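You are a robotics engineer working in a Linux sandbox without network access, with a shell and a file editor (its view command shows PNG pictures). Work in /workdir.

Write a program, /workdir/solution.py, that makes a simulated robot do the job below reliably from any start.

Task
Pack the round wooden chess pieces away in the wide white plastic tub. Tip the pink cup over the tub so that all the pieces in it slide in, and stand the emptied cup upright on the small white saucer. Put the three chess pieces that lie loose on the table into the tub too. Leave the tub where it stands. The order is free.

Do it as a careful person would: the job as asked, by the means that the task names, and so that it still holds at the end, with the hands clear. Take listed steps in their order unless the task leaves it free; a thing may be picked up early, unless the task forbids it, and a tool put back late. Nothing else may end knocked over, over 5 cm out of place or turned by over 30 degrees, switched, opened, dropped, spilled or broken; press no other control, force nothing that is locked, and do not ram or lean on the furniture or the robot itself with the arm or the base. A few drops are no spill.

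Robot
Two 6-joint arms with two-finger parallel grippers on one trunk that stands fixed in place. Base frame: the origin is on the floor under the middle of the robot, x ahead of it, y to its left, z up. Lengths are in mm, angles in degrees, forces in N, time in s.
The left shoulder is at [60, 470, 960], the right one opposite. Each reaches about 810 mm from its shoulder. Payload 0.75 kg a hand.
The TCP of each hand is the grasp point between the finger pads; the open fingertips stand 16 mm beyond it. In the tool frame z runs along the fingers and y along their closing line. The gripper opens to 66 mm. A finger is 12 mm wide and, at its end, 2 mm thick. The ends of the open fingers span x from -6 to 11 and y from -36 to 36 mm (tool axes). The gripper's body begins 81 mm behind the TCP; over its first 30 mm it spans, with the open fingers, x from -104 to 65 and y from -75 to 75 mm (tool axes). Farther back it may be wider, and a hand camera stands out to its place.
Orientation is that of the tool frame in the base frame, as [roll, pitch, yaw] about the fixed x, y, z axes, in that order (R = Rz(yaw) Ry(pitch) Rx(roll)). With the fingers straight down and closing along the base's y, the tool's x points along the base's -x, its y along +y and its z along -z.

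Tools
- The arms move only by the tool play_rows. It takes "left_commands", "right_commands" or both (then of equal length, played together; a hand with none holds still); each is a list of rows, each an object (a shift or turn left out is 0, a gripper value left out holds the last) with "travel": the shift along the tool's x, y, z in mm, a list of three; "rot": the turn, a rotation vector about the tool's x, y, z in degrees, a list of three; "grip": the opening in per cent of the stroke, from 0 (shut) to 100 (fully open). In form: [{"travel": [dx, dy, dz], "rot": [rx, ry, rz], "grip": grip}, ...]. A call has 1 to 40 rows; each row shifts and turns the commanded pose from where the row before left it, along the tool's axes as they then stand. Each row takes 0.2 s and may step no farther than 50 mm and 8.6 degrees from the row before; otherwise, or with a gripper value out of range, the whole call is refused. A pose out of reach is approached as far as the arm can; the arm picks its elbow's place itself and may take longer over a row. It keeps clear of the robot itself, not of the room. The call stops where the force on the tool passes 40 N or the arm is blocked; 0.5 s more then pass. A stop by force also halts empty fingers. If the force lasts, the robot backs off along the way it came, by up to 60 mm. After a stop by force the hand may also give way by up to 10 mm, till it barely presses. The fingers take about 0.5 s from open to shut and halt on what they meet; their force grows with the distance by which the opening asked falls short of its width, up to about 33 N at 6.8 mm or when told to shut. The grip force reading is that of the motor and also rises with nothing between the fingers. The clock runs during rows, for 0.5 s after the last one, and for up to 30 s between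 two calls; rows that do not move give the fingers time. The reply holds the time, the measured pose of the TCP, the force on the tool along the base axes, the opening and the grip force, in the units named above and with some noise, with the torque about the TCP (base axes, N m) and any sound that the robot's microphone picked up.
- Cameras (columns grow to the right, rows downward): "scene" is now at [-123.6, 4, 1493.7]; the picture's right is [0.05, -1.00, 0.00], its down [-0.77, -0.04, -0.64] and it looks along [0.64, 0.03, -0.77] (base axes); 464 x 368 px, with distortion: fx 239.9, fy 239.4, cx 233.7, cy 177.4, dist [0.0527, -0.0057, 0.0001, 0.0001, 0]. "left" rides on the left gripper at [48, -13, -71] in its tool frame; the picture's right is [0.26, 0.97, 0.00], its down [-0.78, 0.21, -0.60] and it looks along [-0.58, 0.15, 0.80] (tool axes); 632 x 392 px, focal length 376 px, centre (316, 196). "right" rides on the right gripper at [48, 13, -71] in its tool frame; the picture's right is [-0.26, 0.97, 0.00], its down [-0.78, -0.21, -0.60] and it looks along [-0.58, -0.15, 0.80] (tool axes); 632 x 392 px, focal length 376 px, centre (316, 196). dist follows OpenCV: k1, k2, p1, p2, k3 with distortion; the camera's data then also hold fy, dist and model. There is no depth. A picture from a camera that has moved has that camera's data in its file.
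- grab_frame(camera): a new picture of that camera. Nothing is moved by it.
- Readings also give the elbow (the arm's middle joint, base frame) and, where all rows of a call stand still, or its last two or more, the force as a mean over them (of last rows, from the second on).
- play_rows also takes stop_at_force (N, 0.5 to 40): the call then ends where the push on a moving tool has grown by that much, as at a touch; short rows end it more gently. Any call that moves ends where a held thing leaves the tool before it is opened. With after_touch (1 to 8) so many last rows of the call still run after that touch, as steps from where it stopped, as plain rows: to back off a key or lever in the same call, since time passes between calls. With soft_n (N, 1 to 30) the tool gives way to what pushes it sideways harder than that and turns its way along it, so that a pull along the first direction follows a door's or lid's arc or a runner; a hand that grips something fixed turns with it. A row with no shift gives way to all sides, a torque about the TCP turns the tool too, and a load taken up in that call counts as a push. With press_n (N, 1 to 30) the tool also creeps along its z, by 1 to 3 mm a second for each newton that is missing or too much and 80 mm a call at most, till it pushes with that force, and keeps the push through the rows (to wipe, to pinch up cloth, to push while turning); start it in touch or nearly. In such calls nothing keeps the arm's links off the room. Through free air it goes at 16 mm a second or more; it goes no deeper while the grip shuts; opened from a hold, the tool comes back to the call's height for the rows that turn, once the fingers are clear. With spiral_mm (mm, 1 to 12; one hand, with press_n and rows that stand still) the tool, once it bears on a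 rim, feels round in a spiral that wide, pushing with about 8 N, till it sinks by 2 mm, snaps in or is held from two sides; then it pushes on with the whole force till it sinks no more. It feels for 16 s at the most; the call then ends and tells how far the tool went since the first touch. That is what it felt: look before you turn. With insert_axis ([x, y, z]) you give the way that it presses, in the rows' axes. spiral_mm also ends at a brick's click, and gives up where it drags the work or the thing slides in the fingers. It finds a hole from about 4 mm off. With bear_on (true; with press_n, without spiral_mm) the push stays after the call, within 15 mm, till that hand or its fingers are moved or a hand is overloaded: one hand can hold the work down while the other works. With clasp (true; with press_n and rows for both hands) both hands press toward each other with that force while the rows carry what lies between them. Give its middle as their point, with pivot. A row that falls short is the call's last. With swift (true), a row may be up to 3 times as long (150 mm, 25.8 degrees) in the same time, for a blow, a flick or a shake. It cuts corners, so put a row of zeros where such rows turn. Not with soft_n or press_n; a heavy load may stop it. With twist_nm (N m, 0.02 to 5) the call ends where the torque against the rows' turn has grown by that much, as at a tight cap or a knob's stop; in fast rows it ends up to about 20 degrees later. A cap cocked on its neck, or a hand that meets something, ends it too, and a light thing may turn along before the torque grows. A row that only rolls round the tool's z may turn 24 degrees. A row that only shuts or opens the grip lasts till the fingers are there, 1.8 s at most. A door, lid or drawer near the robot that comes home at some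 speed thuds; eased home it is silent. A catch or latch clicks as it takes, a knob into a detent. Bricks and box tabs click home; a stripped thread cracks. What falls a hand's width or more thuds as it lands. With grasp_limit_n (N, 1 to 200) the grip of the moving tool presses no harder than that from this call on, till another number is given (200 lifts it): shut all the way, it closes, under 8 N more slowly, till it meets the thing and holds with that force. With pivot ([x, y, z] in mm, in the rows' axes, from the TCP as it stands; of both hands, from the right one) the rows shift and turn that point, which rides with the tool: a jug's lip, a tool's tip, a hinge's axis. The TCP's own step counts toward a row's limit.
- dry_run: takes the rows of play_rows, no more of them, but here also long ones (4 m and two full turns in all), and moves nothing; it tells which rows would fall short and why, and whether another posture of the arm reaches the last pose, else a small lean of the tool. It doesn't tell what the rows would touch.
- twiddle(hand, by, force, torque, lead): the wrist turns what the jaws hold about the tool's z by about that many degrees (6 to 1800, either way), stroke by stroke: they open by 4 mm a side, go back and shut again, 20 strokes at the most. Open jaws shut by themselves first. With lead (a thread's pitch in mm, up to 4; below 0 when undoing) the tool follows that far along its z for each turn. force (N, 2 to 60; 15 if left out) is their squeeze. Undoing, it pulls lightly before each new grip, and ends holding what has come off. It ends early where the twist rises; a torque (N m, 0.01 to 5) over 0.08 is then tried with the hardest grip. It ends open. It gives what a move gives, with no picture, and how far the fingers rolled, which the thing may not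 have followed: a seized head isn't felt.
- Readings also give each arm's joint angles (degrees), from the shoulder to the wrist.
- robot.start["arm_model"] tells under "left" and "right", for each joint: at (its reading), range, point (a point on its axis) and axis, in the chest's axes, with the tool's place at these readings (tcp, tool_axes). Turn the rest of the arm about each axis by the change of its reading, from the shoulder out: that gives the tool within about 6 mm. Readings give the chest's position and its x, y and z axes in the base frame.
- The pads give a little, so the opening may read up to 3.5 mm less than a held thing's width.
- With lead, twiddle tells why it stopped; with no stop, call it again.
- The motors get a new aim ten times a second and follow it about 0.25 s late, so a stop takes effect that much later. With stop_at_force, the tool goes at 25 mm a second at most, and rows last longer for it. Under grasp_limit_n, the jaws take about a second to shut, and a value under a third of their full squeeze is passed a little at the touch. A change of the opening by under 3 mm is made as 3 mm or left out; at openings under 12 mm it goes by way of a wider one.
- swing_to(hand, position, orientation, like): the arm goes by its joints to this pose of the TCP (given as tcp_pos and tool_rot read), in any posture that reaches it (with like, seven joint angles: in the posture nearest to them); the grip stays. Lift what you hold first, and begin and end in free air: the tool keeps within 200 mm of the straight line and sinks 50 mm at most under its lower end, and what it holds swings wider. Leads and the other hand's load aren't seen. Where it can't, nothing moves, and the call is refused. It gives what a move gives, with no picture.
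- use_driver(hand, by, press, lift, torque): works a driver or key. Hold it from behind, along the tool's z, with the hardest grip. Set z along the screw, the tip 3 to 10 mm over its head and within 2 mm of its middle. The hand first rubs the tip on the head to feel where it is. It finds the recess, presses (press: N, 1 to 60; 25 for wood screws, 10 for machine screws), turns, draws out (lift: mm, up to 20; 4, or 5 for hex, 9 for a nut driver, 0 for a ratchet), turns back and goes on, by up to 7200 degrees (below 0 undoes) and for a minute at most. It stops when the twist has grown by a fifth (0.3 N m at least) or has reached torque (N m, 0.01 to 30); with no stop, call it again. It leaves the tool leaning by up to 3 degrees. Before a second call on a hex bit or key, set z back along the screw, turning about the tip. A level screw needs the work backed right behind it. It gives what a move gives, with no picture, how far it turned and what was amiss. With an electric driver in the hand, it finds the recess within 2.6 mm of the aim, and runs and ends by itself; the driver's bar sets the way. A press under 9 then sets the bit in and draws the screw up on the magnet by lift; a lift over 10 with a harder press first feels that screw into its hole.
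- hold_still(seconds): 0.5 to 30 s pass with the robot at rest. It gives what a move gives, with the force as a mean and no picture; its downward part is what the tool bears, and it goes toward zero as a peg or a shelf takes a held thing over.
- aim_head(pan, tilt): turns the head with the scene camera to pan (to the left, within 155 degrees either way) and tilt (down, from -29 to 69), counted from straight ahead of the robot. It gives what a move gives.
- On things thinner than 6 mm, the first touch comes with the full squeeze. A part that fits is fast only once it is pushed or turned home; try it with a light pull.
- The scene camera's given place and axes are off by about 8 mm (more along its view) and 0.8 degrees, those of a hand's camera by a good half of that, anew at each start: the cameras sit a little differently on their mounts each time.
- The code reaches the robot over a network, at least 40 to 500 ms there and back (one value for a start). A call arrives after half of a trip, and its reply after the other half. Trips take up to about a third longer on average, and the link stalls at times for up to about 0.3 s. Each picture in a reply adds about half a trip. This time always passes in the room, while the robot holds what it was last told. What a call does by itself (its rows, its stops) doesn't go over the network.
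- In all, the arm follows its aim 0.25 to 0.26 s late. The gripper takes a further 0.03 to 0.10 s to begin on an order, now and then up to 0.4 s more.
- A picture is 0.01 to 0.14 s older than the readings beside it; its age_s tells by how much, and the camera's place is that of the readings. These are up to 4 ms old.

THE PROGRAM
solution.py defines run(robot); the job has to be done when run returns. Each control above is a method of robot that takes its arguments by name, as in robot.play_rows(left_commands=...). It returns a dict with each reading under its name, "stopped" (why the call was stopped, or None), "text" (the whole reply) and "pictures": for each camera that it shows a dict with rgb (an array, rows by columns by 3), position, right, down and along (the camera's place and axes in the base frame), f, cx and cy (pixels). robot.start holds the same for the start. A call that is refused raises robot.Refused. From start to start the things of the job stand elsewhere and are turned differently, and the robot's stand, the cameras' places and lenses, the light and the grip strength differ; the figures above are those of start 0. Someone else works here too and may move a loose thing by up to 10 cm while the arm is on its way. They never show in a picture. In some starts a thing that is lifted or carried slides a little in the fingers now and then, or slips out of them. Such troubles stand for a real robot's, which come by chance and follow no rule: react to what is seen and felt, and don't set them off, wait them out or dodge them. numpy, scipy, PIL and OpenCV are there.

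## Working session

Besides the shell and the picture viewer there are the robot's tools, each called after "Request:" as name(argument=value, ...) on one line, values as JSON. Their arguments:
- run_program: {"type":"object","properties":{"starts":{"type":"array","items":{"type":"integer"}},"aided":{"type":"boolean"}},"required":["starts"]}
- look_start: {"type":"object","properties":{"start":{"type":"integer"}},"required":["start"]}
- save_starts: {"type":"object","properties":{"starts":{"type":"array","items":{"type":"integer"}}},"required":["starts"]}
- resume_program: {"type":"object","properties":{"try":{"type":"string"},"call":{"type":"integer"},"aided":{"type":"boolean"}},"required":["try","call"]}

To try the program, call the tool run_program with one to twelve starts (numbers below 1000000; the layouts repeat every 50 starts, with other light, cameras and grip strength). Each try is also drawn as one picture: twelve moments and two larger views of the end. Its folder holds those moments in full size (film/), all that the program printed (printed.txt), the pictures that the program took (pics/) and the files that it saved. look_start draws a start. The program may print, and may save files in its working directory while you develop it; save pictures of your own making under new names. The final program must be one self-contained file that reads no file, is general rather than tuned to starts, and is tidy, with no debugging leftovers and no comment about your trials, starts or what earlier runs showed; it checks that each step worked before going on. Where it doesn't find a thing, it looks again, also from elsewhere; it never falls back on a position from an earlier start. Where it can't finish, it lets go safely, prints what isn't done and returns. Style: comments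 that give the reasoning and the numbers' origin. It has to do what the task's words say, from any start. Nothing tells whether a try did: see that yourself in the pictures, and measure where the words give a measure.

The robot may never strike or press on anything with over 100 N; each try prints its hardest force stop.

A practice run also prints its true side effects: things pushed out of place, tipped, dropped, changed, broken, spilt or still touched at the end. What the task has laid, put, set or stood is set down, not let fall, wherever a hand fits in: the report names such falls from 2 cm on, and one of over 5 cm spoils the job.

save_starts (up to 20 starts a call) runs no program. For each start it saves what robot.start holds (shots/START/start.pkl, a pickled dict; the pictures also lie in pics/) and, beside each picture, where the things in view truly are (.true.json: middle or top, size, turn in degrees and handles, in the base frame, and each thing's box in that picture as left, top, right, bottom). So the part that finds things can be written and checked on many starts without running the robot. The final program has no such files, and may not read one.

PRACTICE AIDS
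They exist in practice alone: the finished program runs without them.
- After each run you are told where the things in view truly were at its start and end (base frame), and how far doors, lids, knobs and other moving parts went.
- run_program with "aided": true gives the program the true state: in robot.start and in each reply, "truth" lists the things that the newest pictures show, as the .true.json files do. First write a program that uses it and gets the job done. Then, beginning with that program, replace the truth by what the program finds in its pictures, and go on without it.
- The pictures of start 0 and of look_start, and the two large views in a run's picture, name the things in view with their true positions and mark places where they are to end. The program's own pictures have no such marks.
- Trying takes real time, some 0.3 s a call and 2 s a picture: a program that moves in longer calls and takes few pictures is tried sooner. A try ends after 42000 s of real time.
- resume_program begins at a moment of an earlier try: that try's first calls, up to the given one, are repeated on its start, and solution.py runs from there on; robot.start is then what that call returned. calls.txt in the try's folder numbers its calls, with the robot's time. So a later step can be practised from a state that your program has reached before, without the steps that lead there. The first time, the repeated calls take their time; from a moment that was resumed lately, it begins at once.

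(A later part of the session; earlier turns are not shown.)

```bash
cd /workdir && cat src/a_geometry.py src/b_arm.py
```

```text
"""Pack the chess pieces into the tub and stand the emptied cup on the saucer.

The motors' readings miss the hand's true pose by some degrees, mostly because each joint has a
fixed offset. So every picture feeds one least-squares fit of these offsets, the cameras' mounts
and the things' places, and all moves are planned for the true arm. The loose pieces go first,
which clears the table for the cup. The cup is taken across its sides with the hand camera on
top: half a roll of the wrist then tips it, and the camera looks into it all the while.

Lengths are in mm and angles in degrees, in the robot's base frame unless said otherwise.
"""
from collections import namedtuple
from functools import partial

import cv2
import numpy as np

# ---------------------------------------------------------------------------------- geometry

UP = np.array([0.0, 0.0, 1.0])
CIRCLE = np.array([[np.cos(a), np.sin(a), 0] for a in np.radians(np.arange(0, 360, 7.5))])


def norm(v):
    return np.linalg.norm(v, axis=-1)


def unit(v):
    return v / norm(v)[..., None]


def turn(vector):
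    """The rotation matrix of a rotation vector."""
    return cv2.Rodrigues(np.radians(np.array(vector, float)))[0]


def turn_vector(R):
    return np.degrees(cv2.Rodrigues(R)[0].ravel())


def about(axis, angle):
    """Rotation matrices about the x, y or z axis (0, 1 or 2), one for each angle."""
    angle = np.radians(angle)
    i, j = (axis + 1) % 3, (axis + 2) % 3
    R = np.zeros(np.shape(angle) + (3, 3))
    R[..., axis, axis] = 1
    R[..., i, i] = R[..., j, j] = np.cos(angle)
    R[..., j, i] = np.sin(angle)
    R[..., i, j] = -R[..., j, i]
    return R


def aim(heading, tilt, roll=0):
    """Tool axes with the fingers tilted from straight down toward the heading.

    The closing line is level at roll 0, with the hand camera on the side away from the heading.
    """
    return about(2, heading) @ about(1, 180 - np.asarray(tilt)) @ about(2, roll)


def upright(axis):
    """Tool axes at heading 0 in which an axis, given in tool axes, points straight up."""
    side = unit(np.cross(axis, [0, 0, 1]))
    return np.array([np.cross(side, axis), side, axis])


def heading_of(v):
    return np.degrees(np.arctan2(v[..., 1], v[..., 0]))


def apart(a, b):
    """The distance as seen from above."""
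    return norm((a - b)[..., :2])


def cross_matrix(v):
    return np.array([[0, -v[2], v[1]], [v[2], 0, -v[0]], [-v[1], v[0], 0]])


def grid(*values):
    """All combinations of the values, as one flat array for each."""
    return [a.ravel() for a in np.meshgrid(*values, indexing='ij')]


def box(xs, ys, zs):
    return np.stack(grid(xs, ys, zs), -1).astype(float)


# --------------------------------------------------------------------------------------- arm

# The links as arm_model gives them, with the arm standing straight up at zero readings.
UPPER_ARM = np.array([59.5, 0, 300])
FOREARM = 300.0
HAND = 199.8
JOINT_AXES = (2, 1, 1, 2, 1, 2)

# The hand in tool axes, from the gripper's data and its pictures. A finger's y counts outward
# from its pad; it is slim at the tip and widens toward the rail that carries it.
FINGER = np.array([[7.4, 0, 16.4], [-2.6, 0, 16], [7.4, 2, 16], [-2.6, 2, 16],
                   [22, 0, -50], [-19, 0, -50], [22, 26, -50], [-19, 26, -50]])
BODY = np.vstack([box((-20, 20), np.linspace(-75, 75, 7), (-68, -111)),     # rail
                  box((40, 66), (-30, 0, 30), (-58, -105)),                 # camera
                  box((-104, -62), (-22, 22), (-92, -135)),                 # bracket
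                  box((-33, 33), (-33, 33), (-111, -170, -230))])           # wrist
OPEN = 66.0

# A joint stops short of its aim by its friction, and the arm's weight pulls on the shoulder and
# the elbow. These are the gaps between commanded and read angles after a move either way, and
# for an arm that has not moved yet. The shoulder's grows with each mm that the wrist is out.
LAG_RISING = np.array([0.15, 0.4, 0.15, 0.3, 0.25, 0.3])
LAG_FALLING = np.array([-0.15, 0, -0.85, -0.3, -0.35, -0.3])
LAG_PER_REACH = np.array([0, -0.0039, 0, 0, 0, 0])
LAG_UNMOVED = np.array([0, -0.35, -0.3, 0, 0, 0])

# Paces, as the most mm and degrees in one row of 0.2 s.
FREE, CARRY, GENTLE = (100, 20), (60, 15), (24, 7)

Row = namedtuple('Row', 'command grip joints')


def fingers(width):
    return [(FINGER + [0, width / 2, 0]) * [1, side, 1] for side in (-1, 1)]


def beside(q, other):
    """Whether two postures are so alike that the hand is within some 3 cm and 15 degrees."""
    return (np.abs(q - other) < (3, 4, 6, 20, 8, 20)).all(-1)


class Load:
    """A thing in the hand: its place and axes in tool axes, and the opening that holds it."""

    def __init__(self, thing, p, R, width):
        self.shape, self.width = thing.shape, width
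        self.place = (thing.place - p) @ R * [1, 0, 1]      # the jaws centre it
        self.axes = R.T @ thing.axes

    @property
    def points(self):
        return self.shape.points[::4] @ self.axes.T + self.place

    @property
    def tilt(self):
        """The tool's tilt at roll 0 with which it stands upright."""
        return np.degrees(np.arctan2(-self.axes[0, 2], -self.axes[2, 2]))


class Arm:
    """One arm's kinematics, state and queued rows. Its joint angles all count right-handed."""

    def __init__(self, name, start):
        model = start['arm_model'][name]
        self.name = name
        self.used = [i for i, axis in enumerate(model['axis']) if norm(axis) > 0.5]
        self.sign = np.where(np.equal(JOINT_AXES, 2), np.sign(model['axis'][0][2]), 1)
        self.limits = np.sort(np.array(model['range'])[self.used] * self.sign[:, None]).T
        self.shoulder = np.add(start['chest position'], model['point'][1])
        self.offset = np.zeros(6)       # true joint angles less the read ones
        self.load = None
        self.queue = []
        self.take_reading(start)
        self.command, self.lag = self.read + LAG_UNMOVED, LAG_UNMOVED
        p, R = self.pose(self.read)
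        position, axes = given_pose(start['pictures'][name])
        self.mount = R.T @ (position - p), R.T @ axes

    def take_reading(self, reply):
        roll, pitch, yaw = reply[self.name + '_tool_rot']
        R = about(2, yaw) @ about(1, pitch) @ about(0, roll)
        q = np.array(reply[self.name + '_joint angles'])[self.used] * self.sign
        self.read = self.refine(q, reply[self.name + '_tcp_pos'], R)
        self.width = reply[self.name + '_gripper_width']

    @property
    def joints(self):
        """The true joint angles now."""
        return self.read + self.offset

    @property
    def goal(self):
        """The true joint angles after the queued rows."""
        return self.queue[-1].joints if self.queue else self.joints

    def chain(self, q):
        """Each joint's axis, and the elbow, wrist, TCP and tool axes, for any number of q."""
        frames = [about(2, q[..., 0])]
        for i in range(1, 6):
            frames.append(frames[-1] @ about(JOINT_AXES[i], q[..., i]))
        elbow = self.shoulder + frames[1] @ UPPER_ARM
        wrist = elbow + FOREARM * frames[2][..., 2]
        axes = [frame[..., axis] for frame, axis in zip(frames, JOINT_AXES)]
        return axes, elbow, wrist, wrist + HAND * axes[5], frames[5]

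    def pose(self, q):
        return self.chain(q)[3:]

    def twists(self, q):
        """The tool's pose and, per degree of each joint, the TCP's shift and the tool's turn."""
        axes, elbow, wrist, p, R = self.chain(q)
        pivots = np.array([self.shoulder, self.shoulder, elbow, wrist, wrist, wrist])
        spin = np.radians(axes)
        return p, R, np.cross(spin, p - pivots).T, spin.T

    def refine(self, q, p, R):
        """Joint angles beside q that give this pose; poses are read more finely than angles."""
        at, axes, shift, spin = self.twists(q)
        J = np.vstack([shift, 100 * spin])
        miss = np.r_[p - at, 100 * np.radians(turn_vector(R @ axes.T))]
        return q + np.linalg.solve(J.T @ J + 0.05 * np.eye(6), J.T @ miss)

    def solve(self, p, R):
        """Joint angles for tool poses, NaN if out of reach.

        The wrist always bends the same way, so that no move passes through its straight pose.
        """
        wrist = p - HAND * R[..., 2] - self.shoulder
        waist = heading_of(wrist)
        upper, span = norm(UPPER_ARM), norm(wrist)
        span = np.where((span > 120) & (span < upper + FOREARM - 6), span, np.nan)
        line = np.arctan2(norm(wrist[..., :2]), wrist[..., 2])
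        up = np.arccos((upper**2 + span**2 - FOREARM**2) / (2 * upper * span))
        down = np.arccos((FOREARM**2 + span**2 - upper**2) / (2 * FOREARM * span))
        shoulder = np.degrees(line - up - np.arctan2(UPPER_ARM[0], UPPER_ARM[2]))
        forearm = np.degrees(line + down)
        M = np.swapaxes(about(2, waist) @ about(1, forearm), -1, -2) @ R
        return np.stack([waist, shoulder, forearm - shoulder, heading_of(M[..., 2]),
                         np.degrees(np.arccos(np.clip(M[..., 2, 2], -1, 1))),
                         np.degrees(np.arctan2(M[..., 2, 1], -M[..., 2, 0]))], -1)

    def shifted(self, q, by):
        """The posture with the tool shifted, or q itself where the joints don't allow that."""
        p, R = self.pose(q)
        new = self.solve(p + by, R)
        read = new - self.offset
        allowed = (read > self.limits[0]) & (read < self.limits[1]) & (np.abs(new - q) < 90)
        return new if allowed.all() else q

    def parts(self, q):
        """Corner points of the arm's convex parts: fingers and load, then hand and links."""
        _, elbow, wrist, p, R = self.chain(q)
        cube = box(*[(-28, 28)] * 3)
        front = fingers(self.width) + ([self.load.points] if self.load else [])
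        return ([part @ R.T + p for part in front],
                [BODY @ R.T + p] + [np.vstack([cube + end, cube + elbow])
                                    for end in (wrist, self.shoulder)])

    def move(self, q, pace, grip=None, creep=False):
        """Queue rows to the true joint angles q.

        To creep is to go on a little as the last call went, with the lag which that one showed.
        """
        start = self.goal
        step = q - start
        reach = apart(self.chain(q)[2], self.shoulder)
        lag = np.where(step > 0, LAG_RISING, LAG_FALLING + reach * LAG_PER_REACH)
        lag = self.command - self.read if creep else np.where(np.abs(step) < 0.3, self.lag, lag)
        if pace is GENTLE and not creep and np.abs(lag - self.lag).max() > 0.9:
            # A joint that turns back would start late, and the hand would leave its line.
            self.queue.append(Row(start - self.offset + lag, grip, start))
        self.lag = lag
        p, R = self.pose(start + np.linspace(0, 1, 7)[:, None] * step)
        swing = max(norm(turn_vector(a.T @ b)) for a, b in zip(R, R[1:]))
        count = max(6 * norm(np.diff(p, axis=0)).max() / pace[0], 6 * swing / pace[1],
                    np.abs(step).max() / 25)
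        for joints in np.linspace(start, q, int(count) + 2)[1:]:
            self.queue.append(Row(joints - self.offset + lag, grip, joints))

    def stay(self, grip=None):
        command = self.queue[-1].command if self.queue else self.command
        self.queue.append(Row(command, grip, self.goal))

    def take_rows(self, count):
        """The next rows of the queue in the form that play_rows takes."""
        while len(self.queue) < count:
            self.stay()
        rows, self.queue = self.queue[:count], self.queue[count:]
        p, R = self.pose(np.array([self.command] + [row.command for row in rows]))
        self.command = rows[-1].command
        return [{'travel': (R[i].T @ (p[i + 1] - p[i])).tolist(),
                 'rot': turn_vector(R[i].T @ R[i + 1]).tolist(),
                 **({} if row.grip is None else {'grip': row.grip})} for i, row in enumerate(rows)]

    def drop_rows(self, stopped):
        """After a stop the robot aims at the read pose; otherwise it keeps its last aim."""
        self.queue = []
        if stopped:
            self.lag = np.zeros(6)
        self.command = self.read + self.lag
```

```bash
cd /workdir && cat src/c_view.py
```

```text
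# ---------------------------------------------------------------------------------- pictures

class Shape:
    """A round thing's looks, as measured in pictures.

    rings: the (radius, height) pairs that span its outline.
    level: the height of the point on its axis that counts as its place.
    tint: weights of log red, green and blue that lift it above the cream table in any light.
    contrast: the least step in that tint at its edge.
    warmth, shade: the most by which its log red exceeds its blue, and falls short of the table's.
    clean: the least share of its outline that lies on an edge.
    size_error: the spread of its fitted size; inset: pixels by which blur moves its edge inward.
    """

    def __init__(self, name, rings, level, tint, contrast, warmth=0, shade=0, clean=0.8,
                 size_error=0.012, inset=0):
        self.name, self.level, self.tint, self.contrast = name, level, np.float32(tint), contrast
        self.warmth, self.shade, self.clean = warmth, shade, clean
        self.size_error, self.inset = size_error, inset
        self.radius = max(r for r, _ in rings)
        self.height = max(z for _, z in rings)
        self.points = np.vstack([r * CIRCLE + (z - level) * UP for r, z in rings])


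CUP = Shape('cup', [(27.6, 0), (31.9, 50)], level=35, tint=(1, -1.5, 0.5), contrast=0.15,
            warmth=0.78, shade=0.95, inset=0.55)
PIECE = Shape('piece', [(13.3, 0), (15.2, 3), (15.9, 7), (15.2, 11), (13.3, 14)], level=7,
              tint=(1, 0, -1), contrast=0.1, warmth=1.15, shade=0.6, clean=0.78, size_error=0.025)
# Of the tub and the saucer only the rim shows white from all sides.
TUB = Shape('tub', [(112, 55), (112, 60)], level=58, tint=(-1, 0, 1.1), contrast=0.035,
            warmth=0.2, shade=0.3, clean=0.68, size_error=0.015)
SAUCER = Shape('saucer', [(38.5, 18.5), (39.5, 21)], level=21, tint=(-1, 0, 1.1), contrast=0.035,
               warmth=0.25, shade=0.25, size_error=0.015)
# Seen from the hand that holds it, the cup shows its rim and, paler than the wall, its floor.
CUP_RIM = Shape('rim', [(31.7, 50)], level=50, tint=CUP.tint, contrast=0.15, clean=0.6)
CUP_FLOOR = Shape('floor', [(24.6, 4)], level=4, tint=(-1, 1.5, 0), contrast=0.1)
CUP_SEAT = 12.0     # how high the cup's foot stands in the saucer's bowl
TUB_FLOOR = 4.0     # its height; it is flat out to a radius of 60
LOG = np.log(np.arange(256, dtype=np.float32) + 12)     # 12 quiets the grain in the dark


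def given_pose(picture):
    left, _, right = np.linalg.svd(np.array([picture[k] for k in ('right', 'down', 'along')]).T)
    return np.array(picture['position'], float), left @ right


def sample(image, pixels):
    return cv2.remap(image, np.ascontiguousarray(pixels, np.float32), None, cv2.INTER_LINEAR,
                     borderMode=cv2.BORDER_CONSTANT, borderValue=(np.nan,) * 3)


class Sighting:
    """An outline fitted in one picture."""

    def __init__(self, shape, view, place, axes, spread, seen, good):
        self.shape, self.place, self.axes = shape, place, axes
        self.settled = place    # its place at the height at which it must be resting
        self.seen = seen        # the share of the outline that is in view
        self.good = good        # the share of that which lies on an edge
        self.vector = (place - view.p) @ view.R
        self.size = shape.radius * view.f[0] / norm(self.vector)
        # On top of the fit's own spread: the shape's size, and the arm's play of about 0.15 deg.
        across = np.hypot(0.0026 * norm(self.vector), 0.012 * shape.radius)
        along = self.vector * shape.size_error * (1 + 4 * (1 - good))   # shadows fray an outline
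        self.spread = view.R.T @ spread @ view.R + np.eye(3) * across**2 + np.outer(along, along)


class View:
    """A picture with its camera's place p and axes R."""

    def __init__(self, picture, pose):
        self.rgb = picture['rgb']
        self.log = cv2.LUT(self.rgb, LOG)
        self.p, self.R = pose
        self.f = np.array([picture['f'], picture.get('fy', picture['f'])])
        self.centre = np.array([picture['cx'], picture['cy']]) - 0.5
        self.k1, self.k2 = picture.get('dist', (0, 0))[:2]
        self.hidden = np.zeros(self.rgb.shape[:2], np.uint8)
        self.tints = {}

    def pixels(self, vectors):
        u = vectors[..., :2] / np.maximum(vectors[..., 2:], 1e-3)
        if self.k1:
            r2 = np.minimum(u[..., :1]**2 + u[..., 1:]**2, 4)
            u = u * (1 + r2 * (self.k1 + self.k2 * r2))
        return u * self.f + self.centre

    def project(self, points):
        return self.pixels((points - self.p) @ self.R)

    def hide(self, points, margin=2):
        """Leave out what a convex body covers; only its part before the camera counts."""
        vectors = (points - self.p) @ self.R
        front, back = vectors[vectors[:, 2] >= 10], vectors[vectors[:, 2] < 10][:, None]
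        if len(front):
            cuts = front + (back - front) * (front[:, 2:] - 10) / (front[:, 2:] - back[..., 2:])
            outline = self.pixels(np.vstack([front, cuts.reshape(-1, 3)]))
            hull = cv2.convexHull(outline.astype(np.int32))
            cv2.fillConvexPoly(self.hidden, hull, 1)
            cv2.polylines(self.hidden, [hull], True, 1, 2 * margin + 1)
            self.tints = {}

    def hide_dark(self):
        dark = np.uint8(self.rgb.max(2) < 60)
        self.hidden |= cv2.dilate(cv2.erode(dark, np.ones((5, 5))), np.ones((11, 11)))
        self.tints = {}

    def tint(self, shape):
        if shape not in self.tints:
            self.tints[shape] = np.where(self.hidden, np.float32(np.nan), self.log @ shape.tint)
        return self.tints[shape]

    def share_in_view(self, shape, place):
        pixels = self.project(shape.points + place)
        return np.isfinite(sample(self.tint(shape), pixels[None])).mean()

    def propose(self, shape, low, high, z):
        """Places between the corners low and high, at height z, with a disc of the shape's tint."""
        step = 2 + 0.05 * shape.radius
        gap = 6 + 0.11 * shape.radius       # room for the thing's height and a leaning camera
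        rim = int((shape.radius + gap) / step) + 2
        nx, ny = (np.subtract(high, low) / step).astype(int) + 1
        x, y = np.meshgrid(low[0] + step * np.arange(-rim, nx + rim),
                           low[1] + step * np.arange(-rim, ny + rim), indexing='ij')
        plane = np.dstack([x, y, np.full_like(x, z)])
        flat = cv2.GaussianBlur(sample(self.tint(shape), self.project(plane)), (3, 3), 0.7)

        def shifted(by):
            i, j = np.round(by[:2] / step).astype(int) + rim
            return flat[i:i + nx, j:j + ny]

        total, seen = np.zeros((2, nx, ny), np.float32)
        for way in CIRCLE[::3]:
            inside = shifted(way * (shape.radius - gap))
            if shape is PIECE:      # in glare only its side keeps the colour
                inside = np.max([inside] + [shifted(way * r) for r in (11, 13.5, 16)], 0)
            drop = np.clip((inside - shifted(way * (shape.radius + gap))) / shape.contrast, -1, 4)
            seen += np.isfinite(drop)
            total += np.nan_to_num(0.9 * np.minimum(drop, 1) + 0.03 * drop)
        score = cv2.blur(total / (0.8 * np.maximum(seen, 8) + 3.2), (3, 3))
        window = np.ones((int(shape.radius / step) * 2 + 1,) * 2, np.uint8)
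        i, j = np.nonzero((score == cv2.dilate(score, window)) & (score > 0.55))
        return plane[i + rim, j + rim][np.argsort(-score[i, j])]

    def fit(self, shape, guess, axes=np.eye(3)):
        """Fit the shape's outline to the edges near a guess; it leans only if they clearly do."""
        distance = norm(guess - self.p)
        ray = (guess - self.p) / distance
        size = shape.radius * self.f[0] / distance
        prior = np.diag([1 / 60**2] * 3 + [1 / np.radians(2.5)**2] * 2)
        prior[:3, :3] += np.outer(ray, ray) / (0.15 * distance)**2
        count = int(np.clip(3 * size, 24, 90))
        every = np.arange(count)
        change = np.zeros(5)        # shift, and lean about the thing's own x and y
        for share in (1, 0.6, 0.3, 0.12, 0, 0):
            reach = max(2, share * size * (0.14 + 5 / shape.radius))
            place = guess + change[:3]
            leaning = axes @ turn(np.degrees([*change[3:], 0]))
            points = shape.points @ leaning.T + place
            if ((points - self.p) @ self.R[:, 2]).min() < 10:
                return None
            # Spread samples evenly along the projected outline.
            pixels = self.project(points)
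            hull = cv2.convexHull(pixels.astype(np.float32), returnPoints=False).ravel()
            ahead = np.roll(hull, -1)
            sides = pixels[ahead] - pixels[hull]
            lengths = norm(sides) + 1e-9
            starts = np.cumsum(lengths) - lengths
            along = every * lengths.sum() / count
            side = np.searchsorted(starts, along, 'right') - 1
            part = ((along - starts[side]) / lengths[side])[:, None]
            points = points[hull[side]] * (1 - part) + points[ahead[side]] * part
            pixels = self.project(points)
            outward = sides[side, ::-1] * [1, -1] / lengths[side, None]
            # Seek the steepest drop across it. To pass over lines printed on the thing, each tint
            # is raised to the highest one farther out. On a piece it is also cut to that of the
            # wood, unless glare has paled the top.
            offsets = np.arange(-int(2 * reach) - 4, int(2 * reach) + 5) * 0.5
            across = pixels[:, None] + offsets[:, None] * outward[:, None]
            profile = sample(self.tint(shape), across)
            inner, outer = profile[:, offsets < -1], profile[:, -1]
            if shape is PIECE and size > 16 and np.isfinite(outer).any():
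                wood = np.nanpercentile(np.c_[inner, outer], 65)
                profile = np.minimum(profile, max(wood, np.nanmedian(outer) + 0.25))
            profile = np.fmax.accumulate(profile[:, ::-1], 1)[:, ::-1] + 0 * profile
            drop, offsets = profile[:, :-6] - profile[:, 6:], offsets[3:-3]
            middle = len(offsets) // 2
            seen = np.isfinite(drop[:, middle - 3:middle + 4]).all(1)
            drop = cv2.GaussianBlur(np.nan_to_num(drop), (7, 1), 1.2)
            best = (np.sqrt(drop) * (1 - 0.3 * (offsets / offsets[-1])**2)).argmax(1)
            found = seen & (drop[every, best] > 0.35 * shape.contrast)
            found &= (best > 0) & (best < len(offsets) - 1)
            if found.sum() < 8:
                return None
            best = np.clip(best, 1, len(offsets) - 2)
            before, peak, after = (drop[every, best + i] for i in (-1, 0, 1))
            bend = np.minimum(before - 2 * peak + after, -1e-6)
            miss = shape.inset + offsets[best] + np.clip(0.25 * (before - after) / bend, -0.5, 0.5)
            # A robust least-squares step; the samples count as a dozen of half a pixel each.
            slope = np.stack([((self.project(points + 0.1 * axis) - pixels) * outward).sum(1) * 10
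                              for axis in np.eye(3)], 1)
            J = np.c_[slope, np.cross(points - place, slope) @ axes[:, :2]]
            step = np.zeros(5)
            for scale in (reach, reach / 2, reach / 3, reach / 3):
                weight = found / (1 + ((miss - J @ step) / scale)**2) * 48 / count
                H = J.T @ (J * weight[:, None]) + prior
                step = np.linalg.solve(H, J.T @ (weight * miss) - prior @ change)
            change += step
        good = found & (np.abs(miss - J @ step) < 0.8 + 0.015 * size)
        return Sighting(shape, self, guess + change[:3], leaning, np.linalg.inv(H)[:3, :3],
                        seen.mean(), good.sum() / seen.sum())

    def colours_fit(self, sighting):
        """Whether it has its shape's colour and lies on something light, unlike shadow or floor."""
        shape, place = sighting.shape, sighting.place
        wide = 1.3 + 8 / shape.radius + 2 / sighting.size
        inside, around = (sample(self.log, self.project(place + ring)[None])[0] for ring in (
            np.vstack([0.3 * shape.points, 0.7 * shape.points]), wide * shape.radius * CIRCLE))
        if not (np.isfinite(inside).any() and np.isfinite(around).any()):
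            return False
        red, _, blue = np.nanmedian(inside, 0)
        table = np.nanpercentile(around[:, 0], 70)
        return red - blue < shape.warmth and red > table - shape.shade and table > LOG[75]

    def disc(self, middle, radius, axes=np.eye(3)):
        """The log colours all over a disc."""
        points = np.vstack([radius * share * CIRCLE for share in np.sqrt(np.linspace(0.01, 1, 20))])
        return sample(self.log, self.project(points @ axes.T + middle)[None])[0]

    def look_into(self, place, axes):
        """A near cup's place and axes, from its rim and the floor seen through it; None if lost.

        Where little of the floor shows, the axes stay as given. All round the cup is masked out.
        """
        to_rim, depth = CUP_RIM.level - CUP.level, CUP_RIM.level - CUP_FLOOR.level
        slides = np.vstack([np.zeros(3), -10 * np.eye(3)[::-1], 10 * np.eye(3)])
        rims = (self.fit(CUP_RIM, place + axes @ (to_rim * UP + slid), axes) for slid in slides)
        rim = next((rim for rim in rims if rim and rim.good > CUP_RIM.clean), None)
        if not rim:
            return None
        self.hidden[:], self.tints = 1, {}
        opening = self.project(0.88 * CUP_RIM.points @ axes.T + rim.place)
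        cv2.fillConvexPoly(self.hidden, cv2.convexHull(np.int32(opening)), 0)
        for lean in ((0, 0, 0), (0, 15, 0), (0, -15, 0), (15, 0, 0), (-15, 0, 0)):
            leaning = axes @ turn(lean)
            floor = self.fit(CUP_FLOOR, rim.place - depth * leaning[:, 2], leaning)
            if not floor or floor.seen * floor.good < 0.72:
                continue
            axis = rim.place - floor.place
            if abs(norm(axis) - depth) < 7:
                axes = turn(np.degrees(np.cross(axes[:, 2], unit(axis)))) @ axes
                break
        return rim.place - to_rim * axes[:, 2], axes

    def fingertip(self, corners):
        """The pixel of the second of a dark finger's corners (camera axes), or None."""
        outline = self.pixels(corners)
        x, y = outline[1].round().astype(int)
        pattern = np.ones((60, 80), np.float32)
        cv2.fillPoly(pattern, [np.int32((outline - [x - 40, y - 15]) * 16)], 0, shift=4)
        left, top = x - 95, max(y - 70, 0)
        light = np.clip(LOG[self.rgb[top:y + 100, left:x + 95].max(2)], LOG[38], LOG[118])
        _, score, _, (i, j) = cv2.minMaxLoc(cv2.matchTemplate(light, pattern, cv2.TM_CCOEFF_NORMED))
        return outline[1] + [left + i + 40 - x, top + j + 15 - y] if score > 0.92 else None
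```

```bash
cd /workdir && cat src/d_world.py src/e_plan.py
```

```text
# ------------------------------------------------------------------------------------- world

TABLE_HEIGHT = 730.0                    # of a folding table; refined from the pictures
TABLE_AREA = (170, -470), (800, 470)    # where things are looked for
DECK_FRONT, DECK_TOP = 175.0, 832.0     # the robot's own deck, as dry_run finds it
DECK = box((-300, DECK_FRONT), (-600, 600), (DECK_TOP - 20, DECK_TOP))
CLOSE = 260.0                           # a hand's camera nearer than this tells places to 2 mm
FINGERTIP = np.array([[16.3, 13, -20], [7.4, 0.4, 16.4], [-2.6, 0, 16], [-8, 0, -20]])

# Where each unknown stands in the fit: joint offsets, camera mounts (shift and turn), the table.
OFFSETS = {'left': slice(0, 6), 'right': slice(6, 12)}
MOUNTS = {'left': slice(12, 18), 'right': slice(18, 24), 'scene': slice(24, 30)}
TABLE = 30


class Thing:
    """A thing at rest. Once it has moved, it counts as a new one."""

    def __init__(self, world, shape, place):
        self.world, self.shape, self.index = world, shape, len(world.x)
        self.height, self.axes = place[2] - world.table, np.eye(3)
        self.seen_closely_by = set()
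        self.misses = 0
        world.x = np.r_[world.x, place[:2]]
        world.things.append(self)

    @property
    def place(self):
        return np.r_[self.world.x[self.index:self.index + 2], self.world.table + self.height]

    @property
    def foot(self):
        return self.place - self.shape.level * self.axes[:, 2]

    @property
    def points(self):
        return self.shape.points @ self.axes.T + self.place

    @property
    def raised(self):
        """Whether it was seen from close by to stand on something."""
        return bool(self.seen_closely_by) and self.height > self.shape.level + CUP_SEAT / 2


class Shot:
    """A picture, and what the fit takes from it."""

    def __init__(self, camera, picture, arm):
        self.camera, self.picture, self.arm = camera, picture, arm
        self.given = p, R = given_pose(picture)
        self.view = View(picture, self.given)
        self.sightings, self.tips, self.packed = [], [], 0
        if arm:
            R = R @ arm.mount[1].T
            self.read = arm.refine(arm.read, p - R @ arm.mount[0], R)

    def things(self, shape):
        return [thing for thing, _, _ in self.sightings if thing.shape is shape]


class World:
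    """Where the things are and how the arms and cameras truly sit, fitted to all pictures."""

    def __init__(self, arms):
        self.arms = arms
        self.x = np.zeros(TABLE + 1)
        self.shots, self.things = [], []
        self.packed = []        # the feet of the pieces in the tub
        self.lost_at = {}       # for each shape, where one was last missed
        spread = np.zeros(TABLE + 1)
        spread[MOUNTS['scene']] = 6, 6, 12, 0.7, 0.7, 0.7
        spread[TABLE] = 2
        for name in arms:
            spread[OFFSETS[name]] = 1.3, 0.7, 0.8, 3, 2, 3      # larger toward the wrist
            spread[MOUNTS[name]] = 4, 4, 8, 0.4, 0.4, 0.4
        self.prior = np.diag(spread**-2)
        for name, arm in arms.items():      # together they shift the TCP by only some millimetres
            shift = arm.twists(arm.read)[2] / 3.5
            self.prior[OFFSETS[name], OFFSETS[name]] += shift.T @ shift
        self.spread = np.linalg.inv(self.prior)

    @property
    def table(self):
        return TABLE_HEIGHT + self.x[TABLE]

    def all(self, shape):
        return [thing for thing in self.things if thing.shape is shape]

    def the(self, shape):
        return next(iter(self.all(shape)), None)

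    def forget(self, thing):
        if thing in self.things:
            self.things.remove(thing)
            self.lost_at[thing.shape] = thing.place

    def pack(self, place):
        """Note a piece that was set down in the tub, on its floor or on a piece there."""
        tops = [foot[2] + PIECE.height for foot in self.packed if apart(foot, place) < PIECE.radius]
        self.packed.append(np.r_[place[:2], max(tops + [self.table + TUB_FLOOR])])

    def unseen(self, since):
        """The spots in reach at which no shot from that one on would have shown a piece.

        The first lies in the largest such patch; those near the other pieces count for more.
        """
        spots = box(np.arange(DECK_FRONT + 45, 750, 30), np.arange(-450, 451, 30), [self.table])
        wanted = np.min([apart(spots, arm.shoulder) for arm in self.arms.values()], 0) < 720
        for thing in self.things:
            wanted &= apart(spots, thing.place) > thing.shape.radius
        for view in (shot.view for shot in self.shots[since:]):
            rims = view.project(spots[:, None] + PIECE.radius * CIRCLE[::12] + PIECE.level * UP)
            wanted &= np.isnan(sample(view.tint(PIECE), rims)).any(1)
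        spots = spots[wanted]
        pieces = {piece for shot in self.shots for piece in shot.things(PIECE)}
        middle = np.mean([piece.place for piece in pieces] + [[300, 0, 0]], 0)
        worth = np.exp(-(apart(spots[:, None], spots) / 80)**2 - (apart(spots, middle) / 300)**2)
        return spots[np.argsort(-worth.sum(1))]

    def camera(self, shot):
        """A shot's true camera place and axes, and the arm's twists at that place."""
        (p, R), twists = shot.given, None
        if shot.arm:
            tcp, axes, shift, spin = shot.arm.twists(shot.read + self.x[OFFSETS[shot.camera]])
            p, R = tcp + axes @ shot.arm.mount[0], axes @ shot.arm.mount[1]
            twists = tcp, shift, spin
        mount = self.x[MOUNTS[shot.camera]]
        return p + R @ mount[:3], R @ turn(mount[3:]), twists

    def predict(self, shot, camera, thing):
        """Where the camera should see a thing, and how that changes with the unknowns."""
        p, R, twists = camera
        vector = (thing.place - p) @ R
        J = np.zeros((3, len(self.x)))
        J[:, MOUNTS[shot.camera]] = np.c_[-np.eye(3), np.radians(cross_matrix(vector))]
        J[:, [thing.index, thing.index + 1, TABLE]] = R.T
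        if twists:
            tcp, shift, spin = twists
            J[:, OFFSETS[shot.camera]] = R.T @ (cross_matrix(thing.place - tcp) @ spin - shift)
        return vector, J

    def mount(self, arm):
        """The true place and axes of an arm's camera, in tool axes."""
        (p, R), error = arm.mount, self.x[MOUNTS[arm.name]]
        return p + R @ error[:3], R @ turn(error[3:])

    def from_tool(self, arm, points):
        p, R = self.mount(arm)
        return (points - p) @ R

    def misfits(self, shot):
        """Each measure's miss and Jacobian, in units of its spread."""
        camera = self.camera(shot)
        for thing, vector, whiten in shot.sightings:
            expected, J = self.predict(shot, camera, thing)
            yield whiten @ (vector - expected), whiten @ J
        for point, ray in shot.tips:
            vector = self.from_tool(shot.arm, point)
            J = np.zeros((3, len(self.x)))
            J[:, MOUNTS[shot.camera]] = np.c_[-np.eye(3), np.radians(cross_matrix(vector))]
            across = np.c_[np.eye(2), -ray] / 0.4       # a fingertip is found to 0.4 mm
            yield -across @ vector, across @ J

    def settle(self):
        """Gauss-Newton steps over all shots; a measure far off the others loses its weight."""
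        for doubt in (400, 12, 12):
            H = np.eye(len(self.x)) * 1e-6
            H[:TABLE + 1, :TABLE + 1] = self.prior
            pull = np.zeros(len(self.x))
            pull[:TABLE + 1] = -self.prior @ self.x[:TABLE + 1]
            for shot in self.shots:
                for miss, J in self.misfits(shot):
                    weight = 1 / (1 + miss @ miss / (doubt if shot is self.shots[-1] else 12))
                    H += weight * J.T @ J
                    pull += weight * J.T @ miss
            self.spread = np.linalg.inv(H)
            step = self.spread @ pull
            self.x = self.x + step
            if np.abs(step).max() < 0.3:
                break
        for name, arm in self.arms.items():
            arm.offset = self.x[OFFSETS[name]]

    def prepare(self, camera, picture):
        """Make a shot of a picture: find the fingertips in it and mask the robot out."""
        arm = self.arms.get(camera)
        shot = Shot(camera, picture, arm)
        view = shot.view
        self.shots.append(shot)
        known_tips = sum(len(other.tips) for other in self.shots if other.camera == camera)
        if arm and arm.width > OPEN - 0.5 and known_tips < 6:
            for side in (-1, 1):
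                corners = (FINGERTIP + [0, OPEN / 2, 0]) * [1, side, 1]
                tip = view.fingertip(self.from_tool(arm, corners))
                if tip is not None:
                    shot.tips.append((corners[1], (tip - view.centre) / view.f))
            self.settle()
        view.p, view.R, _ = self.camera(shot)
        view.hide(DECK)
        if arm and arm.load:
            view.hide_dark()        # the drive of shut fingers comes into the picture
        for other in self.arms.values():
            if other is arm:
                for part in arm.parts(shot.read + arm.offset)[0]:
                    view.hide(part, 4)
            else:
                for part in sum(other.parts(other.joints), []):
                    view.hide(part)
        return shot

    def sight(self, shot, shape):
        """All clear sightings of the shape at rest on the table, the best first."""
        view = shot.view
        view.p, view.R, _ = self.camera(shot)
        z = self.table + shape.level
        guesses = [(thing.place, thing) for thing in self.all(shape)]
        if shape is CUP:
            guesses += [(saucer.foot + (CUP_SEAT + CUP.level) * UP, None)
                        for saucer in self.all(SAUCER)]
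        guesses += [(place, None)
                    for place in view.propose(shape, *TABLE_AREA, z)[:12 if shape is PIECE else 3]]
        sightings = []
        for guess, known in guesses:
            if any(norm(guess - other.place) < 0.5 * shape.radius for other in sightings):
                continue
            close = norm(guess - view.p) < CLOSE
            start, axes = guess, known.axes if known else np.eye(3)
            at_saucer = close and shape is CUP and any(
                apart(guess, saucer.place) < 45 for saucer in self.all(SAUCER))
            if at_saucer:       # in its bowl the cup stands higher, and it may lean
                bare = View(shot.picture, (view.p, view.R))
                start, axes = bare.look_into(guess, np.eye(3)) or (guess, np.eye(3))
            new = view.fit(shape, start, axes)
            if not new or new.good < (min(shape.clean, 0.65) if known and close else shape.clean):
                continue
            # Less of a known thing will do; from above the tub, a short clean arc of its rim.
            clean_arc = new.size > 150 and new.good > 0.95
            if new.seen < (0.45 if not known else 0.09 if clean_arc else 0.3):
                continue
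            sure = known and norm(new.place - guess) < shape.radius
            clean_disc = shape is PIECE and new.size > 16 and new.good > 0.9
            if sure or clean_disc or view.colours_fit(new):
                # Its size must suit its height, which rules out the room behind the table.
                ray = new.place - view.p
                down = max(-ray[2], 1e-6)
                rest = z + CUP_SEAT * (new.place[2] > z + CUP_SEAT / 2) if at_saucer else guess[2]
                scale = (view.p[2] - rest) / down
                new.settled, new.axes = view.p + scale * ray, new.axes if at_saucer else axes
                if abs(scale - 1) < 0.1 + 1 / new.size + 0.05 * norm(ray[:2]) / down:
                    sightings.append(new)
        kept = []
        for new in sorted(sightings, key=lambda sighting: -sighting.seen * sighting.good):
            if all(apart(new.settled, other.settled) > shape.radius for other in kept):
                kept.append(new)
        return kept

    def mismatch(self, shot, sighting, thing):
        """How far a sighting lies from a known thing, in squared spreads."""
        expected, J = self.predict(shot, self.camera(shot), thing)
        spread = np.eye(len(self.x)) * 25       # for things that no fit has taken in yet
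        spread[:len(self.spread), :len(self.spread)] = np.minimum(self.spread, 1e4)
        miss = sighting.vector - expected
        return miss @ np.linalg.solve(J @ spread @ J.T + sighting.spread, miss)

    def record(self, shot, sighting, thing=None):
        thing = thing or Thing(self, sighting.shape, sighting.settled)
        thing.axes, thing.misses = sighting.axes, 0
        if norm(sighting.vector) < CLOSE:
            thing.seen_closely_by.add(shot.camera)
        whiten = np.linalg.inv(np.linalg.cholesky(sighting.spread))
        shot.sightings.append((thing, sighting.vector, whiten))

    def see_vessels(self, shot):
        """Note the tub, cup and saucer. There is one of each, so one seen elsewhere has moved."""
        for shape in (TUB, CUP, SAUCER):
            if any(arm.load and arm.load.shape is shape for arm in self.arms.values()):
                continue
            known, sightings = self.the(shape), self.sight(shot, shape)
            if shape is SAUCER:
                sightings = [new for new in sightings if not self.within(shot.view, new, TUB)]
            same = [new for new in sightings if known and self.mismatch(shot, new, known) < 30]
            if same:
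                self.record(shot, same[0], known)
            elif sightings and (not known or self.has_moved(known, sightings[0])):
                self.forget(known)
                self.record(shot, sightings[0])
            if shape is CUP:
                for cup in shot.things(CUP):
                    shot.view.hide(cup.points)
        self.settle()
        if shot.things(CUP) and self.the(SAUCER) and not shot.things(SAUCER):
            self.follow_cup(self.the(CUP), self.the(SAUCER))

    def follow_cup(self, cup, saucer):
        """A saucer hidden under the cup may have been dragged along; its bowl centres the cup."""
        middle = cup.foot + CUP.height / 2 * cup.axes[:, 2]
        if cup.raised and 6 < apart(middle, saucer.place) < 30:
            self.things.remove(saucer)
            Thing(self, SAUCER, np.r_[middle[:2], saucer.place[2]])

    @staticmethod
    def has_moved(thing, sighting):
        """Whether a sighting is farther from the thing than a poor fit from that far could be."""
        doubt = (0.1 if sighting.seen > 0.6 else 0.4) * thing.shape.radius
        doubt += 0.012 * norm(sighting.vector)
        return sighting.seen > 0.3 and norm(sighting.settled - thing.place) > doubt

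    def within(self, view, sighting, shape):
        """Whether a sighting lies within the outline of the known thing of that shape."""
        return any(cv2.pointPolygonTest(cv2.convexHull(np.float32(view.project(thing.points))),
                                        tuple(view.project(sighting.place)), False) > 0
< truncated lines 312-323 >
...CE.level) * UP
                    self.packed = [old for old in self.packed      # stacked ones stay as noted
                                   if apart(old, foot) > 25 or old[2] > foot[2] + 5] + [foot]
                    shot.packed += 1
            elif nearest and misfit[nearest] < 30:
                unseen.remove(nearest)
                self.record(shot, new, nearest)
            elif new.seen * new.good > 0.5 and not self.within(view, new, CUP):
                self.things = [thing for thing in self.things
                               if thing not in unseen or apart(thing.place, new.settled) > 22]
                self.record(shot, new)
        self.settle()
        for vessel in self.all(TUB) + self.all(CUP) + self.all(SAUCER):
            view.hide(np.vstack([vessel.points, 0.55 * vessel.shape.radius * CIRCLE + vessel.foot]))
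            self.things = [thing for thing in self.things if thing.shape is not PIECE
                           or apart(thing.place, vessel.place) > 0.75 * vessel.shape.radius]
        for thing in unseen:
            if not (shot.arm and shot.arm.load) and view.share_in_view(PIECE, thing.place) == 1:
                thing.misses += 1
                if thing.misses >= 2 or norm(thing.place - view.p) < 200:
                    self.forget(thing)

    def see_hold(self, shot):
        """Measure how the cup sits in the fingers now. Tells whether it is seen to be empty."""
        load, view = shot.arm.load, View(shot.picture, self.mount(shot.arm))
        hold = view.look_into(load.place, load.axes)
        if not hold:
            return False
        load.place, load.axes = hold
        rim = load.place + (CUP_RIM.level - CUP.level) * load.axes[:, 2]
        # Pink has no more green than blue; wood has a quarter more.
        _, green, blue = view.disc(rim, 0.9 * CUP_RIM.radius, load.axes).T
        return np.nanpercentile(green - blue, 97) < 0.12


# ---------------------------------------------------------------------------------- planning

# The tool's tilt when it takes the cup, the best first: steeper, the pour needs a rising hand;
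# flatter, the bracket under the hand nears the table.
CUP_TILTS = (46, 36, 54, 26)
CUP_WIDTH = 58.0        # the opening that holds it
CUP_TIP = 126.0         # the cup's wall then slopes by 41 degrees, well over wood's friction
CUP_CARRY = 138.0       # the TCP's height: the cup clears the tub even if it slides by 3 cm
# The TCP from its place at the cup: the fingers just clear of it, so that they come and go
# from the side and not past its rim; and higher, with all of the cup in the picture.
BESIDE_CUP, OVER_CUP = np.array([-48.0, 0, 18]), np.array([-50.0, 0, 70])

# Stages of a pour: upright over the tub, and tipped so little that nothing can slide out.
OVER_TUB, LEANING = 3, 6

Plan = namedtuple('Plan', 'cost arm path')


def hand_points(width):
    """Points all over the hand, in tool axes; the first eight are the fingertips' corners."""
    left, right = fingers(width)
    tips, roots = np.vstack([left[:4], right[:4]]), np.vstack([left[4:], right[4:]])
    return np.vstack([tips + share * (roots - tips) for share in np.linspace(0, 1, 5)] + [BODY])


def rows_needed(start, q):
    """About how many rows a move takes, which is the unit of all costs."""
    return np.abs((q - start) / [12, 10, 12, 18, 18, 22]).max(-1)


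def cheapest(plans):
    return min(filter(None, plans), key=lambda plan: plan.cost, default=None)


def letting_go(load):
    """The opening that frees a load."""
    return min(load.width + 14, OPEN)


class Planner:
    """Chooses among many ways of doing a step the one that is in reach, clear and short."""

    def __init__(self, world):
        self.world = world

    def clearance(self, arm, q, load=None, spare=(), touch_down=False):
        """The hand's and its load's least distance from the table, the deck and the things.

        The things in spare don't count; with touch_down, fingertips and load may meet the table.
        """
        world = self.world
        local = hand_points(letting_go(load) if load else OPEN)
        low = np.arange(len(local)) < 8
        if load:
            local, low = np.vstack([local, load.points]), np.r_[low, [True] * len(load.points)]
        gaps = []
        for joints in (q - arm.offset, q):      # the robot guards its deck by the read pose
            p, R = arm.pose(joints)
            x, y, z = np.moveaxis(R @ local.T + p[..., None], -2, 0)
            gaps.append(np.maximum(x - DECK_FRONT, z - DECK_TOP))
        gaps.append(z - world.table + 30 * (low & touch_down))
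        standing = [(thing.shape, thing.foot) for thing in world.things if thing not in spare]
        for shape, foot in standing + [(PIECE, foot) for foot in world.packed]:
            r, h = np.hypot(x - foot[0], y - foot[1]), z - foot[2]
            gap = np.maximum(r - shape.radius, h - shape.height)
            if shape is TUB:        # its wall flares from radius 62 inside and 75 outside
                gap = np.max([gap, 0.8 * (62 + 0.75 * h - r), 0.85 * (r - 75 - 0.62 * h)], 0)
            gaps.append(gap)
        return np.min(gaps, (0, -1))

    def choose(self, arm, start, stages, cost, least, **checks):
        """The best of many candidates, each a row of tool poses (stages) to be gone through."""
        path = np.stack([arm.solve(p, R) for p, R in stages], 1)
        read = path - arm.offset
        room = np.minimum(read - arm.limits[0], arm.limits[1] - read).min((1, 2))
        bend = read[..., 4].min(1)      # a nearly straight wrist has to whirl for a small move
        step = np.abs(np.diff(path, axis=1)).max((1, 2), initial=0)
        cost = (cost + rows_needed(start, path[:, 0]) + 3 * ~beside(start, path[:, 0])
                + 0.5 * rows_needed(path[:, :-1], path[:, 1:]).sum(1)
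                + 0.1 * np.maximum(25 - bend, 0) + 0.2 * np.maximum(15 - room, 0))
        numbers = np.flatnonzero((room > 4) & (bend > 10) & (step < 60))
        numbers = numbers[np.argsort(cost[numbers])]
        best = None
        for first in range(0, len(numbers), 40):
            batch = numbers[first:first + 40]
            if best and (best.cost <= cost[batch[0]] or first >= 160):
                break
            gap = self.clearance(arm, path[batch], **checks).min(1)
            total = np.where(gap > least, cost[batch] + 0.4 * np.maximum(18 - gap, 0), np.inf)
            if np.isfinite(total.min()):
                best = cheapest([best, Plan(total.min(), arm, path[batch[total.argmin()]])])
        return best

    def route(self, arm, start, goal):
        """Postures to pass from start to goal, rising no higher than it takes to be clear."""
        shares = np.linspace(0, 1, 15)
        room = 36 if arm.load and arm.load.shape is CUP else 22     # it may slide down
        options = []
        for rise, fall in sorted(zip(*grid(*[(0, 45, 90, 150)] * 2)), key=sum):
            a, b = arm.shifted(start, rise * UP), arm.shifted(goal, fall * UP)
            path = [a] * bool(rise) + [b] * bool(fall) + [goal]
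            gap = self.clearance(arm, a + shares[:, None] * (b - a), arm.load)
            # Near its ends a route may be as tight as they are, but it has to widen from there.
            need = np.minimum(gap[0] + 100 * shares, gap[-1] + 100 * (1 - shares)) - 2
            if beside(start, goal) or (all(gap >= np.minimum(need, room)) and gap[2:-2].min() > 12):
                return path
            options.append((gap[1:-1].min(), path))
        return max(options, key=lambda option: option[0])[1]

    def pick(self, arm, piece, avoid=()):
        """Hover over a piece, come near and grip it, best not along the closing lines in avoid."""
        heading, tilt = grid(np.arange(0, 360, 15), (0, -12, 12, -24, 24, -36, 36, -45, 45))
        R = aim(heading, tilt)
        # The fingertips just reach the table, and the pads' middle line goes through the piece's.
        p = piece.foot + (0.5 - (R[:, 2] @ FINGER[:2].T).min(1))[:, None] * UP
        along = (p[:, 2] - piece.place[2]) / -R[:, 2, 2]
        p -= (along[:, None] * R[..., 2] + 2.5 * R[..., 0]) * [1, 1, 0]
        cost = np.abs(tilt) / 6 + sum(8 * (R[..., 1] @ line)**2 for line in avoid)
        stages = [(p - 45 * R[..., 2] + 8 * R[..., 0], R), (p - 20 * R[..., 2], R), (p, R)]
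        return self.choose(arm, arm.goal, stages, cost, 3, spare=[piece], touch_down=True)

    def put(self, arm, start, load, feet, cost):
        """Hover over one of the feet, come near and hold the piece just above it."""
        spot, heading, tilt = grid(range(len(feet)), range(0, 360, 20), range(-24, 43, 6))
        R = aim(heading, tilt)
        lowest = (R[:, 2] @ np.vstack([FINGER[:2], load.points]).T).min(1)
        p = feet[spot] - R @ load.place * [1, 1, 0] + (3.5 - lowest)[:, None] * UP
        return self.choose(arm, start, [(p + 78 * UP, R), (p + 22 * UP, R), (p, R)],
                           cost[spot] + np.abs(tilt - load.tilt) / 4, 2, load=load, touch_down=True)

    def tub_spots(self):
        """Spots on the tub's flat floor, or at a pinch on a piece there, and their costs.

        An arm that is stretched out has to tilt its hand, which then fits in at few spots only.
        """
        packed = self.world.packed
        rings = np.vstack([30 * CIRCLE[::4], 18 * CIRCLE[2::4], [0, 0, 0]])
        feet = self.world.the(TUB).foot + TUB_FLOOR * UP + rings
        cost = (30 - norm(rings)) / 8       # a piece in the middle would be in the others' way
        cost += sum(np.maximum(44 - apart(feet, foot), 0) / 2 for foot in packed)
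        return (np.vstack([feet] + [foot + PIECE.height * UP for foot in packed]),
                np.r_[cost, [22] * len(packed)])

    def table_spots(self, load):
        """Spots of bare table that both arms reach, for handing a thing over, and their costs."""
        world = self.world
        feet = box(np.arange(300, 451, 37.5), np.arange(-200, 201, 40), [world.table])
        cost = apart(feet, np.array([340, 0, 0])) / 25
        for thing in world.things:
            gap = apart(feet, thing.foot) - thing.shape.radius - load.shape.radius
            cost += np.maximum(60 - gap, 0)
        view = next(shot.view for shot in world.shots if shot.camera == 'scene')
        for i, foot in enumerate(feet):     # whatever else lies there shows in colour
            red, _, blue = view.disc(foot, load.shape.radius + 20).T
            cost[i] += 10 * min(np.nan_to_num(np.std(red - blue), nan=1), 0.3) / 0.3
        best = np.argsort(cost)[:12]
        return feet[best], cost[best]

    def take_cup(self, arm, cup, tilt, side):
        """Look at the cup, come near, put the fingers round it and lift it.

        With the camera on top, the last joint is at its stop when the hand points straight away
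        from the shoulder. So the hand points to one side of that, and stays there till the pour.
        """
        heading = heading_of(cup.place - arm.shoulder) + side * np.arange(3, 120, 6)
        R = cup.axes @ aim(heading, tilt, 180)
        p = np.tile(cup.place, (len(R), 1))
        over, near = (p + cup.axes @ about(2, heading) @ shift for shift in (OVER_CUP, BESIDE_CUP))
        stages = [(over, R), (near, R), (p, R), (p + 45 * UP, R)]
        return self.choose(arm, arm.goal, stages, abs(tilt - CUP_TILTS[0]) / 2, 4, spare=[cup])

    def pour(self, arm, start, load, tip=CUP_TIP):
        """Carry the cup upright over the tub (four stages) and roll it over there (seven).

        The pieces leave toward the hand and land some 6 cm behind the TCP. So the TCP goes past
        the tub's middle, which also lets the hand dip into the tub and shortens their fall.
        """
        tub = self.world.the(TUB)
        p, R = arm.pose(start)
        p, facing, tilt = np.r_[p[:2], tub.foot[2] + CUP_CARRY], heading_of(R[:, 2]), -load.tilt
        turned, way, height, past = grid(np.arange(-96, 97, 12), (-1, 1), (98, 112, 126, 140),
                                         (50, 32, 15))
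        ahead = about(2, facing + turned)[..., 0]
        last = tub.foot + past[:, None] * ahead + height[:, None] * UP
        first = tub.foot + (past[:, None] - 50) * ahead + CUP_CARRY * UP    # the wrist stays put
        stages = [(p + share * (first - p), aim(facing + share * turned, tilt, 180))
                  for share in np.linspace(0, 1, 4)]
        stages += [(first + share * (last - first),
                    aim(facing + turned, tilt + (tip - 2 * tilt) * share, 180 + 170 * way * share))
                   for share in np.linspace(0, 1, 8)[1:]]
        return self.choose(arm, start, stages, height / 8 - past / 6, 10, load=load,
                           spare=self.world.all(CUP))

    def stand(self, arm, start, load, feet, cost):
        """Hover with the cup over one of the feet, come near, set it down, back off and rise."""
        spot, heading = grid(np.arange(len(feet)), np.arange(0, 360, 6))
        R = about(2, heading) @ upright(load.axes[:, 2])
        # Aimed a little too low, the upright cup centres the saucer's bowl under itself. But
        # the fingertips must stay clear of the saucer's rim, or they would drag it away.
        tips = ((np.vstack(fingers(OPEN)) - load.place) @ load.axes[:, 2]).min()
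        height = max(CUP.level - 2, SAUCER.height - CUP_SEAT + 6 - tips)
        p = feet[spot] + height * UP - R @ load.place
        back, over = (p + about(2, heading) @ shift for shift in (BESIDE_CUP, OVER_CUP + 14 * UP))
        stages = [(p + 45 * UP, R), (p + 14 * UP, R), (p, R), (back, R), (over, R)]
        return self.choose(arm, start, stages, cost[spot], 3, load=load, touch_down=True,
                           spare=self.world.all(CUP) + self.world.all(SAUCER))

    def saucer_spot(self):
        return self.world.the(SAUCER).foot[None] + CUP_SEAT * UP, np.zeros(1)

    def look_at(self, arm, spots):
        """A pose from which the hand's camera sees the first spot and many of the others."""
        heading, tilt, distance = grid(np.arange(0, 360, 20), (-36, -18, 0, 18), (250, 330))
        R = aim(heading, tilt)
        sight = R @ arm.mount[1] @ unit(np.array([0, -0.1, 1]))
        eye = spots[0] - distance[:, None] * sight
        # The picture is clear between the open fingers and in a band above them.
        right, down, along = np.moveaxis((spots - eye[:, None]) @ R @ arm.mount[1], -1, 0)
        shown = np.abs(right) < np.where(down < -0.33 * along, 0.8, 0.27) * along
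        shown &= np.abs(down) < 0.48 * along
        weights = np.exp(-(apart(spots, spots[0]) / 200)**2)
        cost = 6 * sight[:, 2] - 20 * shown @ weights / weights.sum()
        return self.choose(arm, arm.goal, [(eye - R @ arm.mount[0], R)], cost, 40)

    @staticmethod
    def rest(arm):
        """Out at the arm's own side, clear of the scene camera's view, facing the table."""
        side = np.sign(arm.shoulder[1])
        return arm.solve(arm.shoulder + [270, -70 * side, 50], aim(-70 * side, 0))
```

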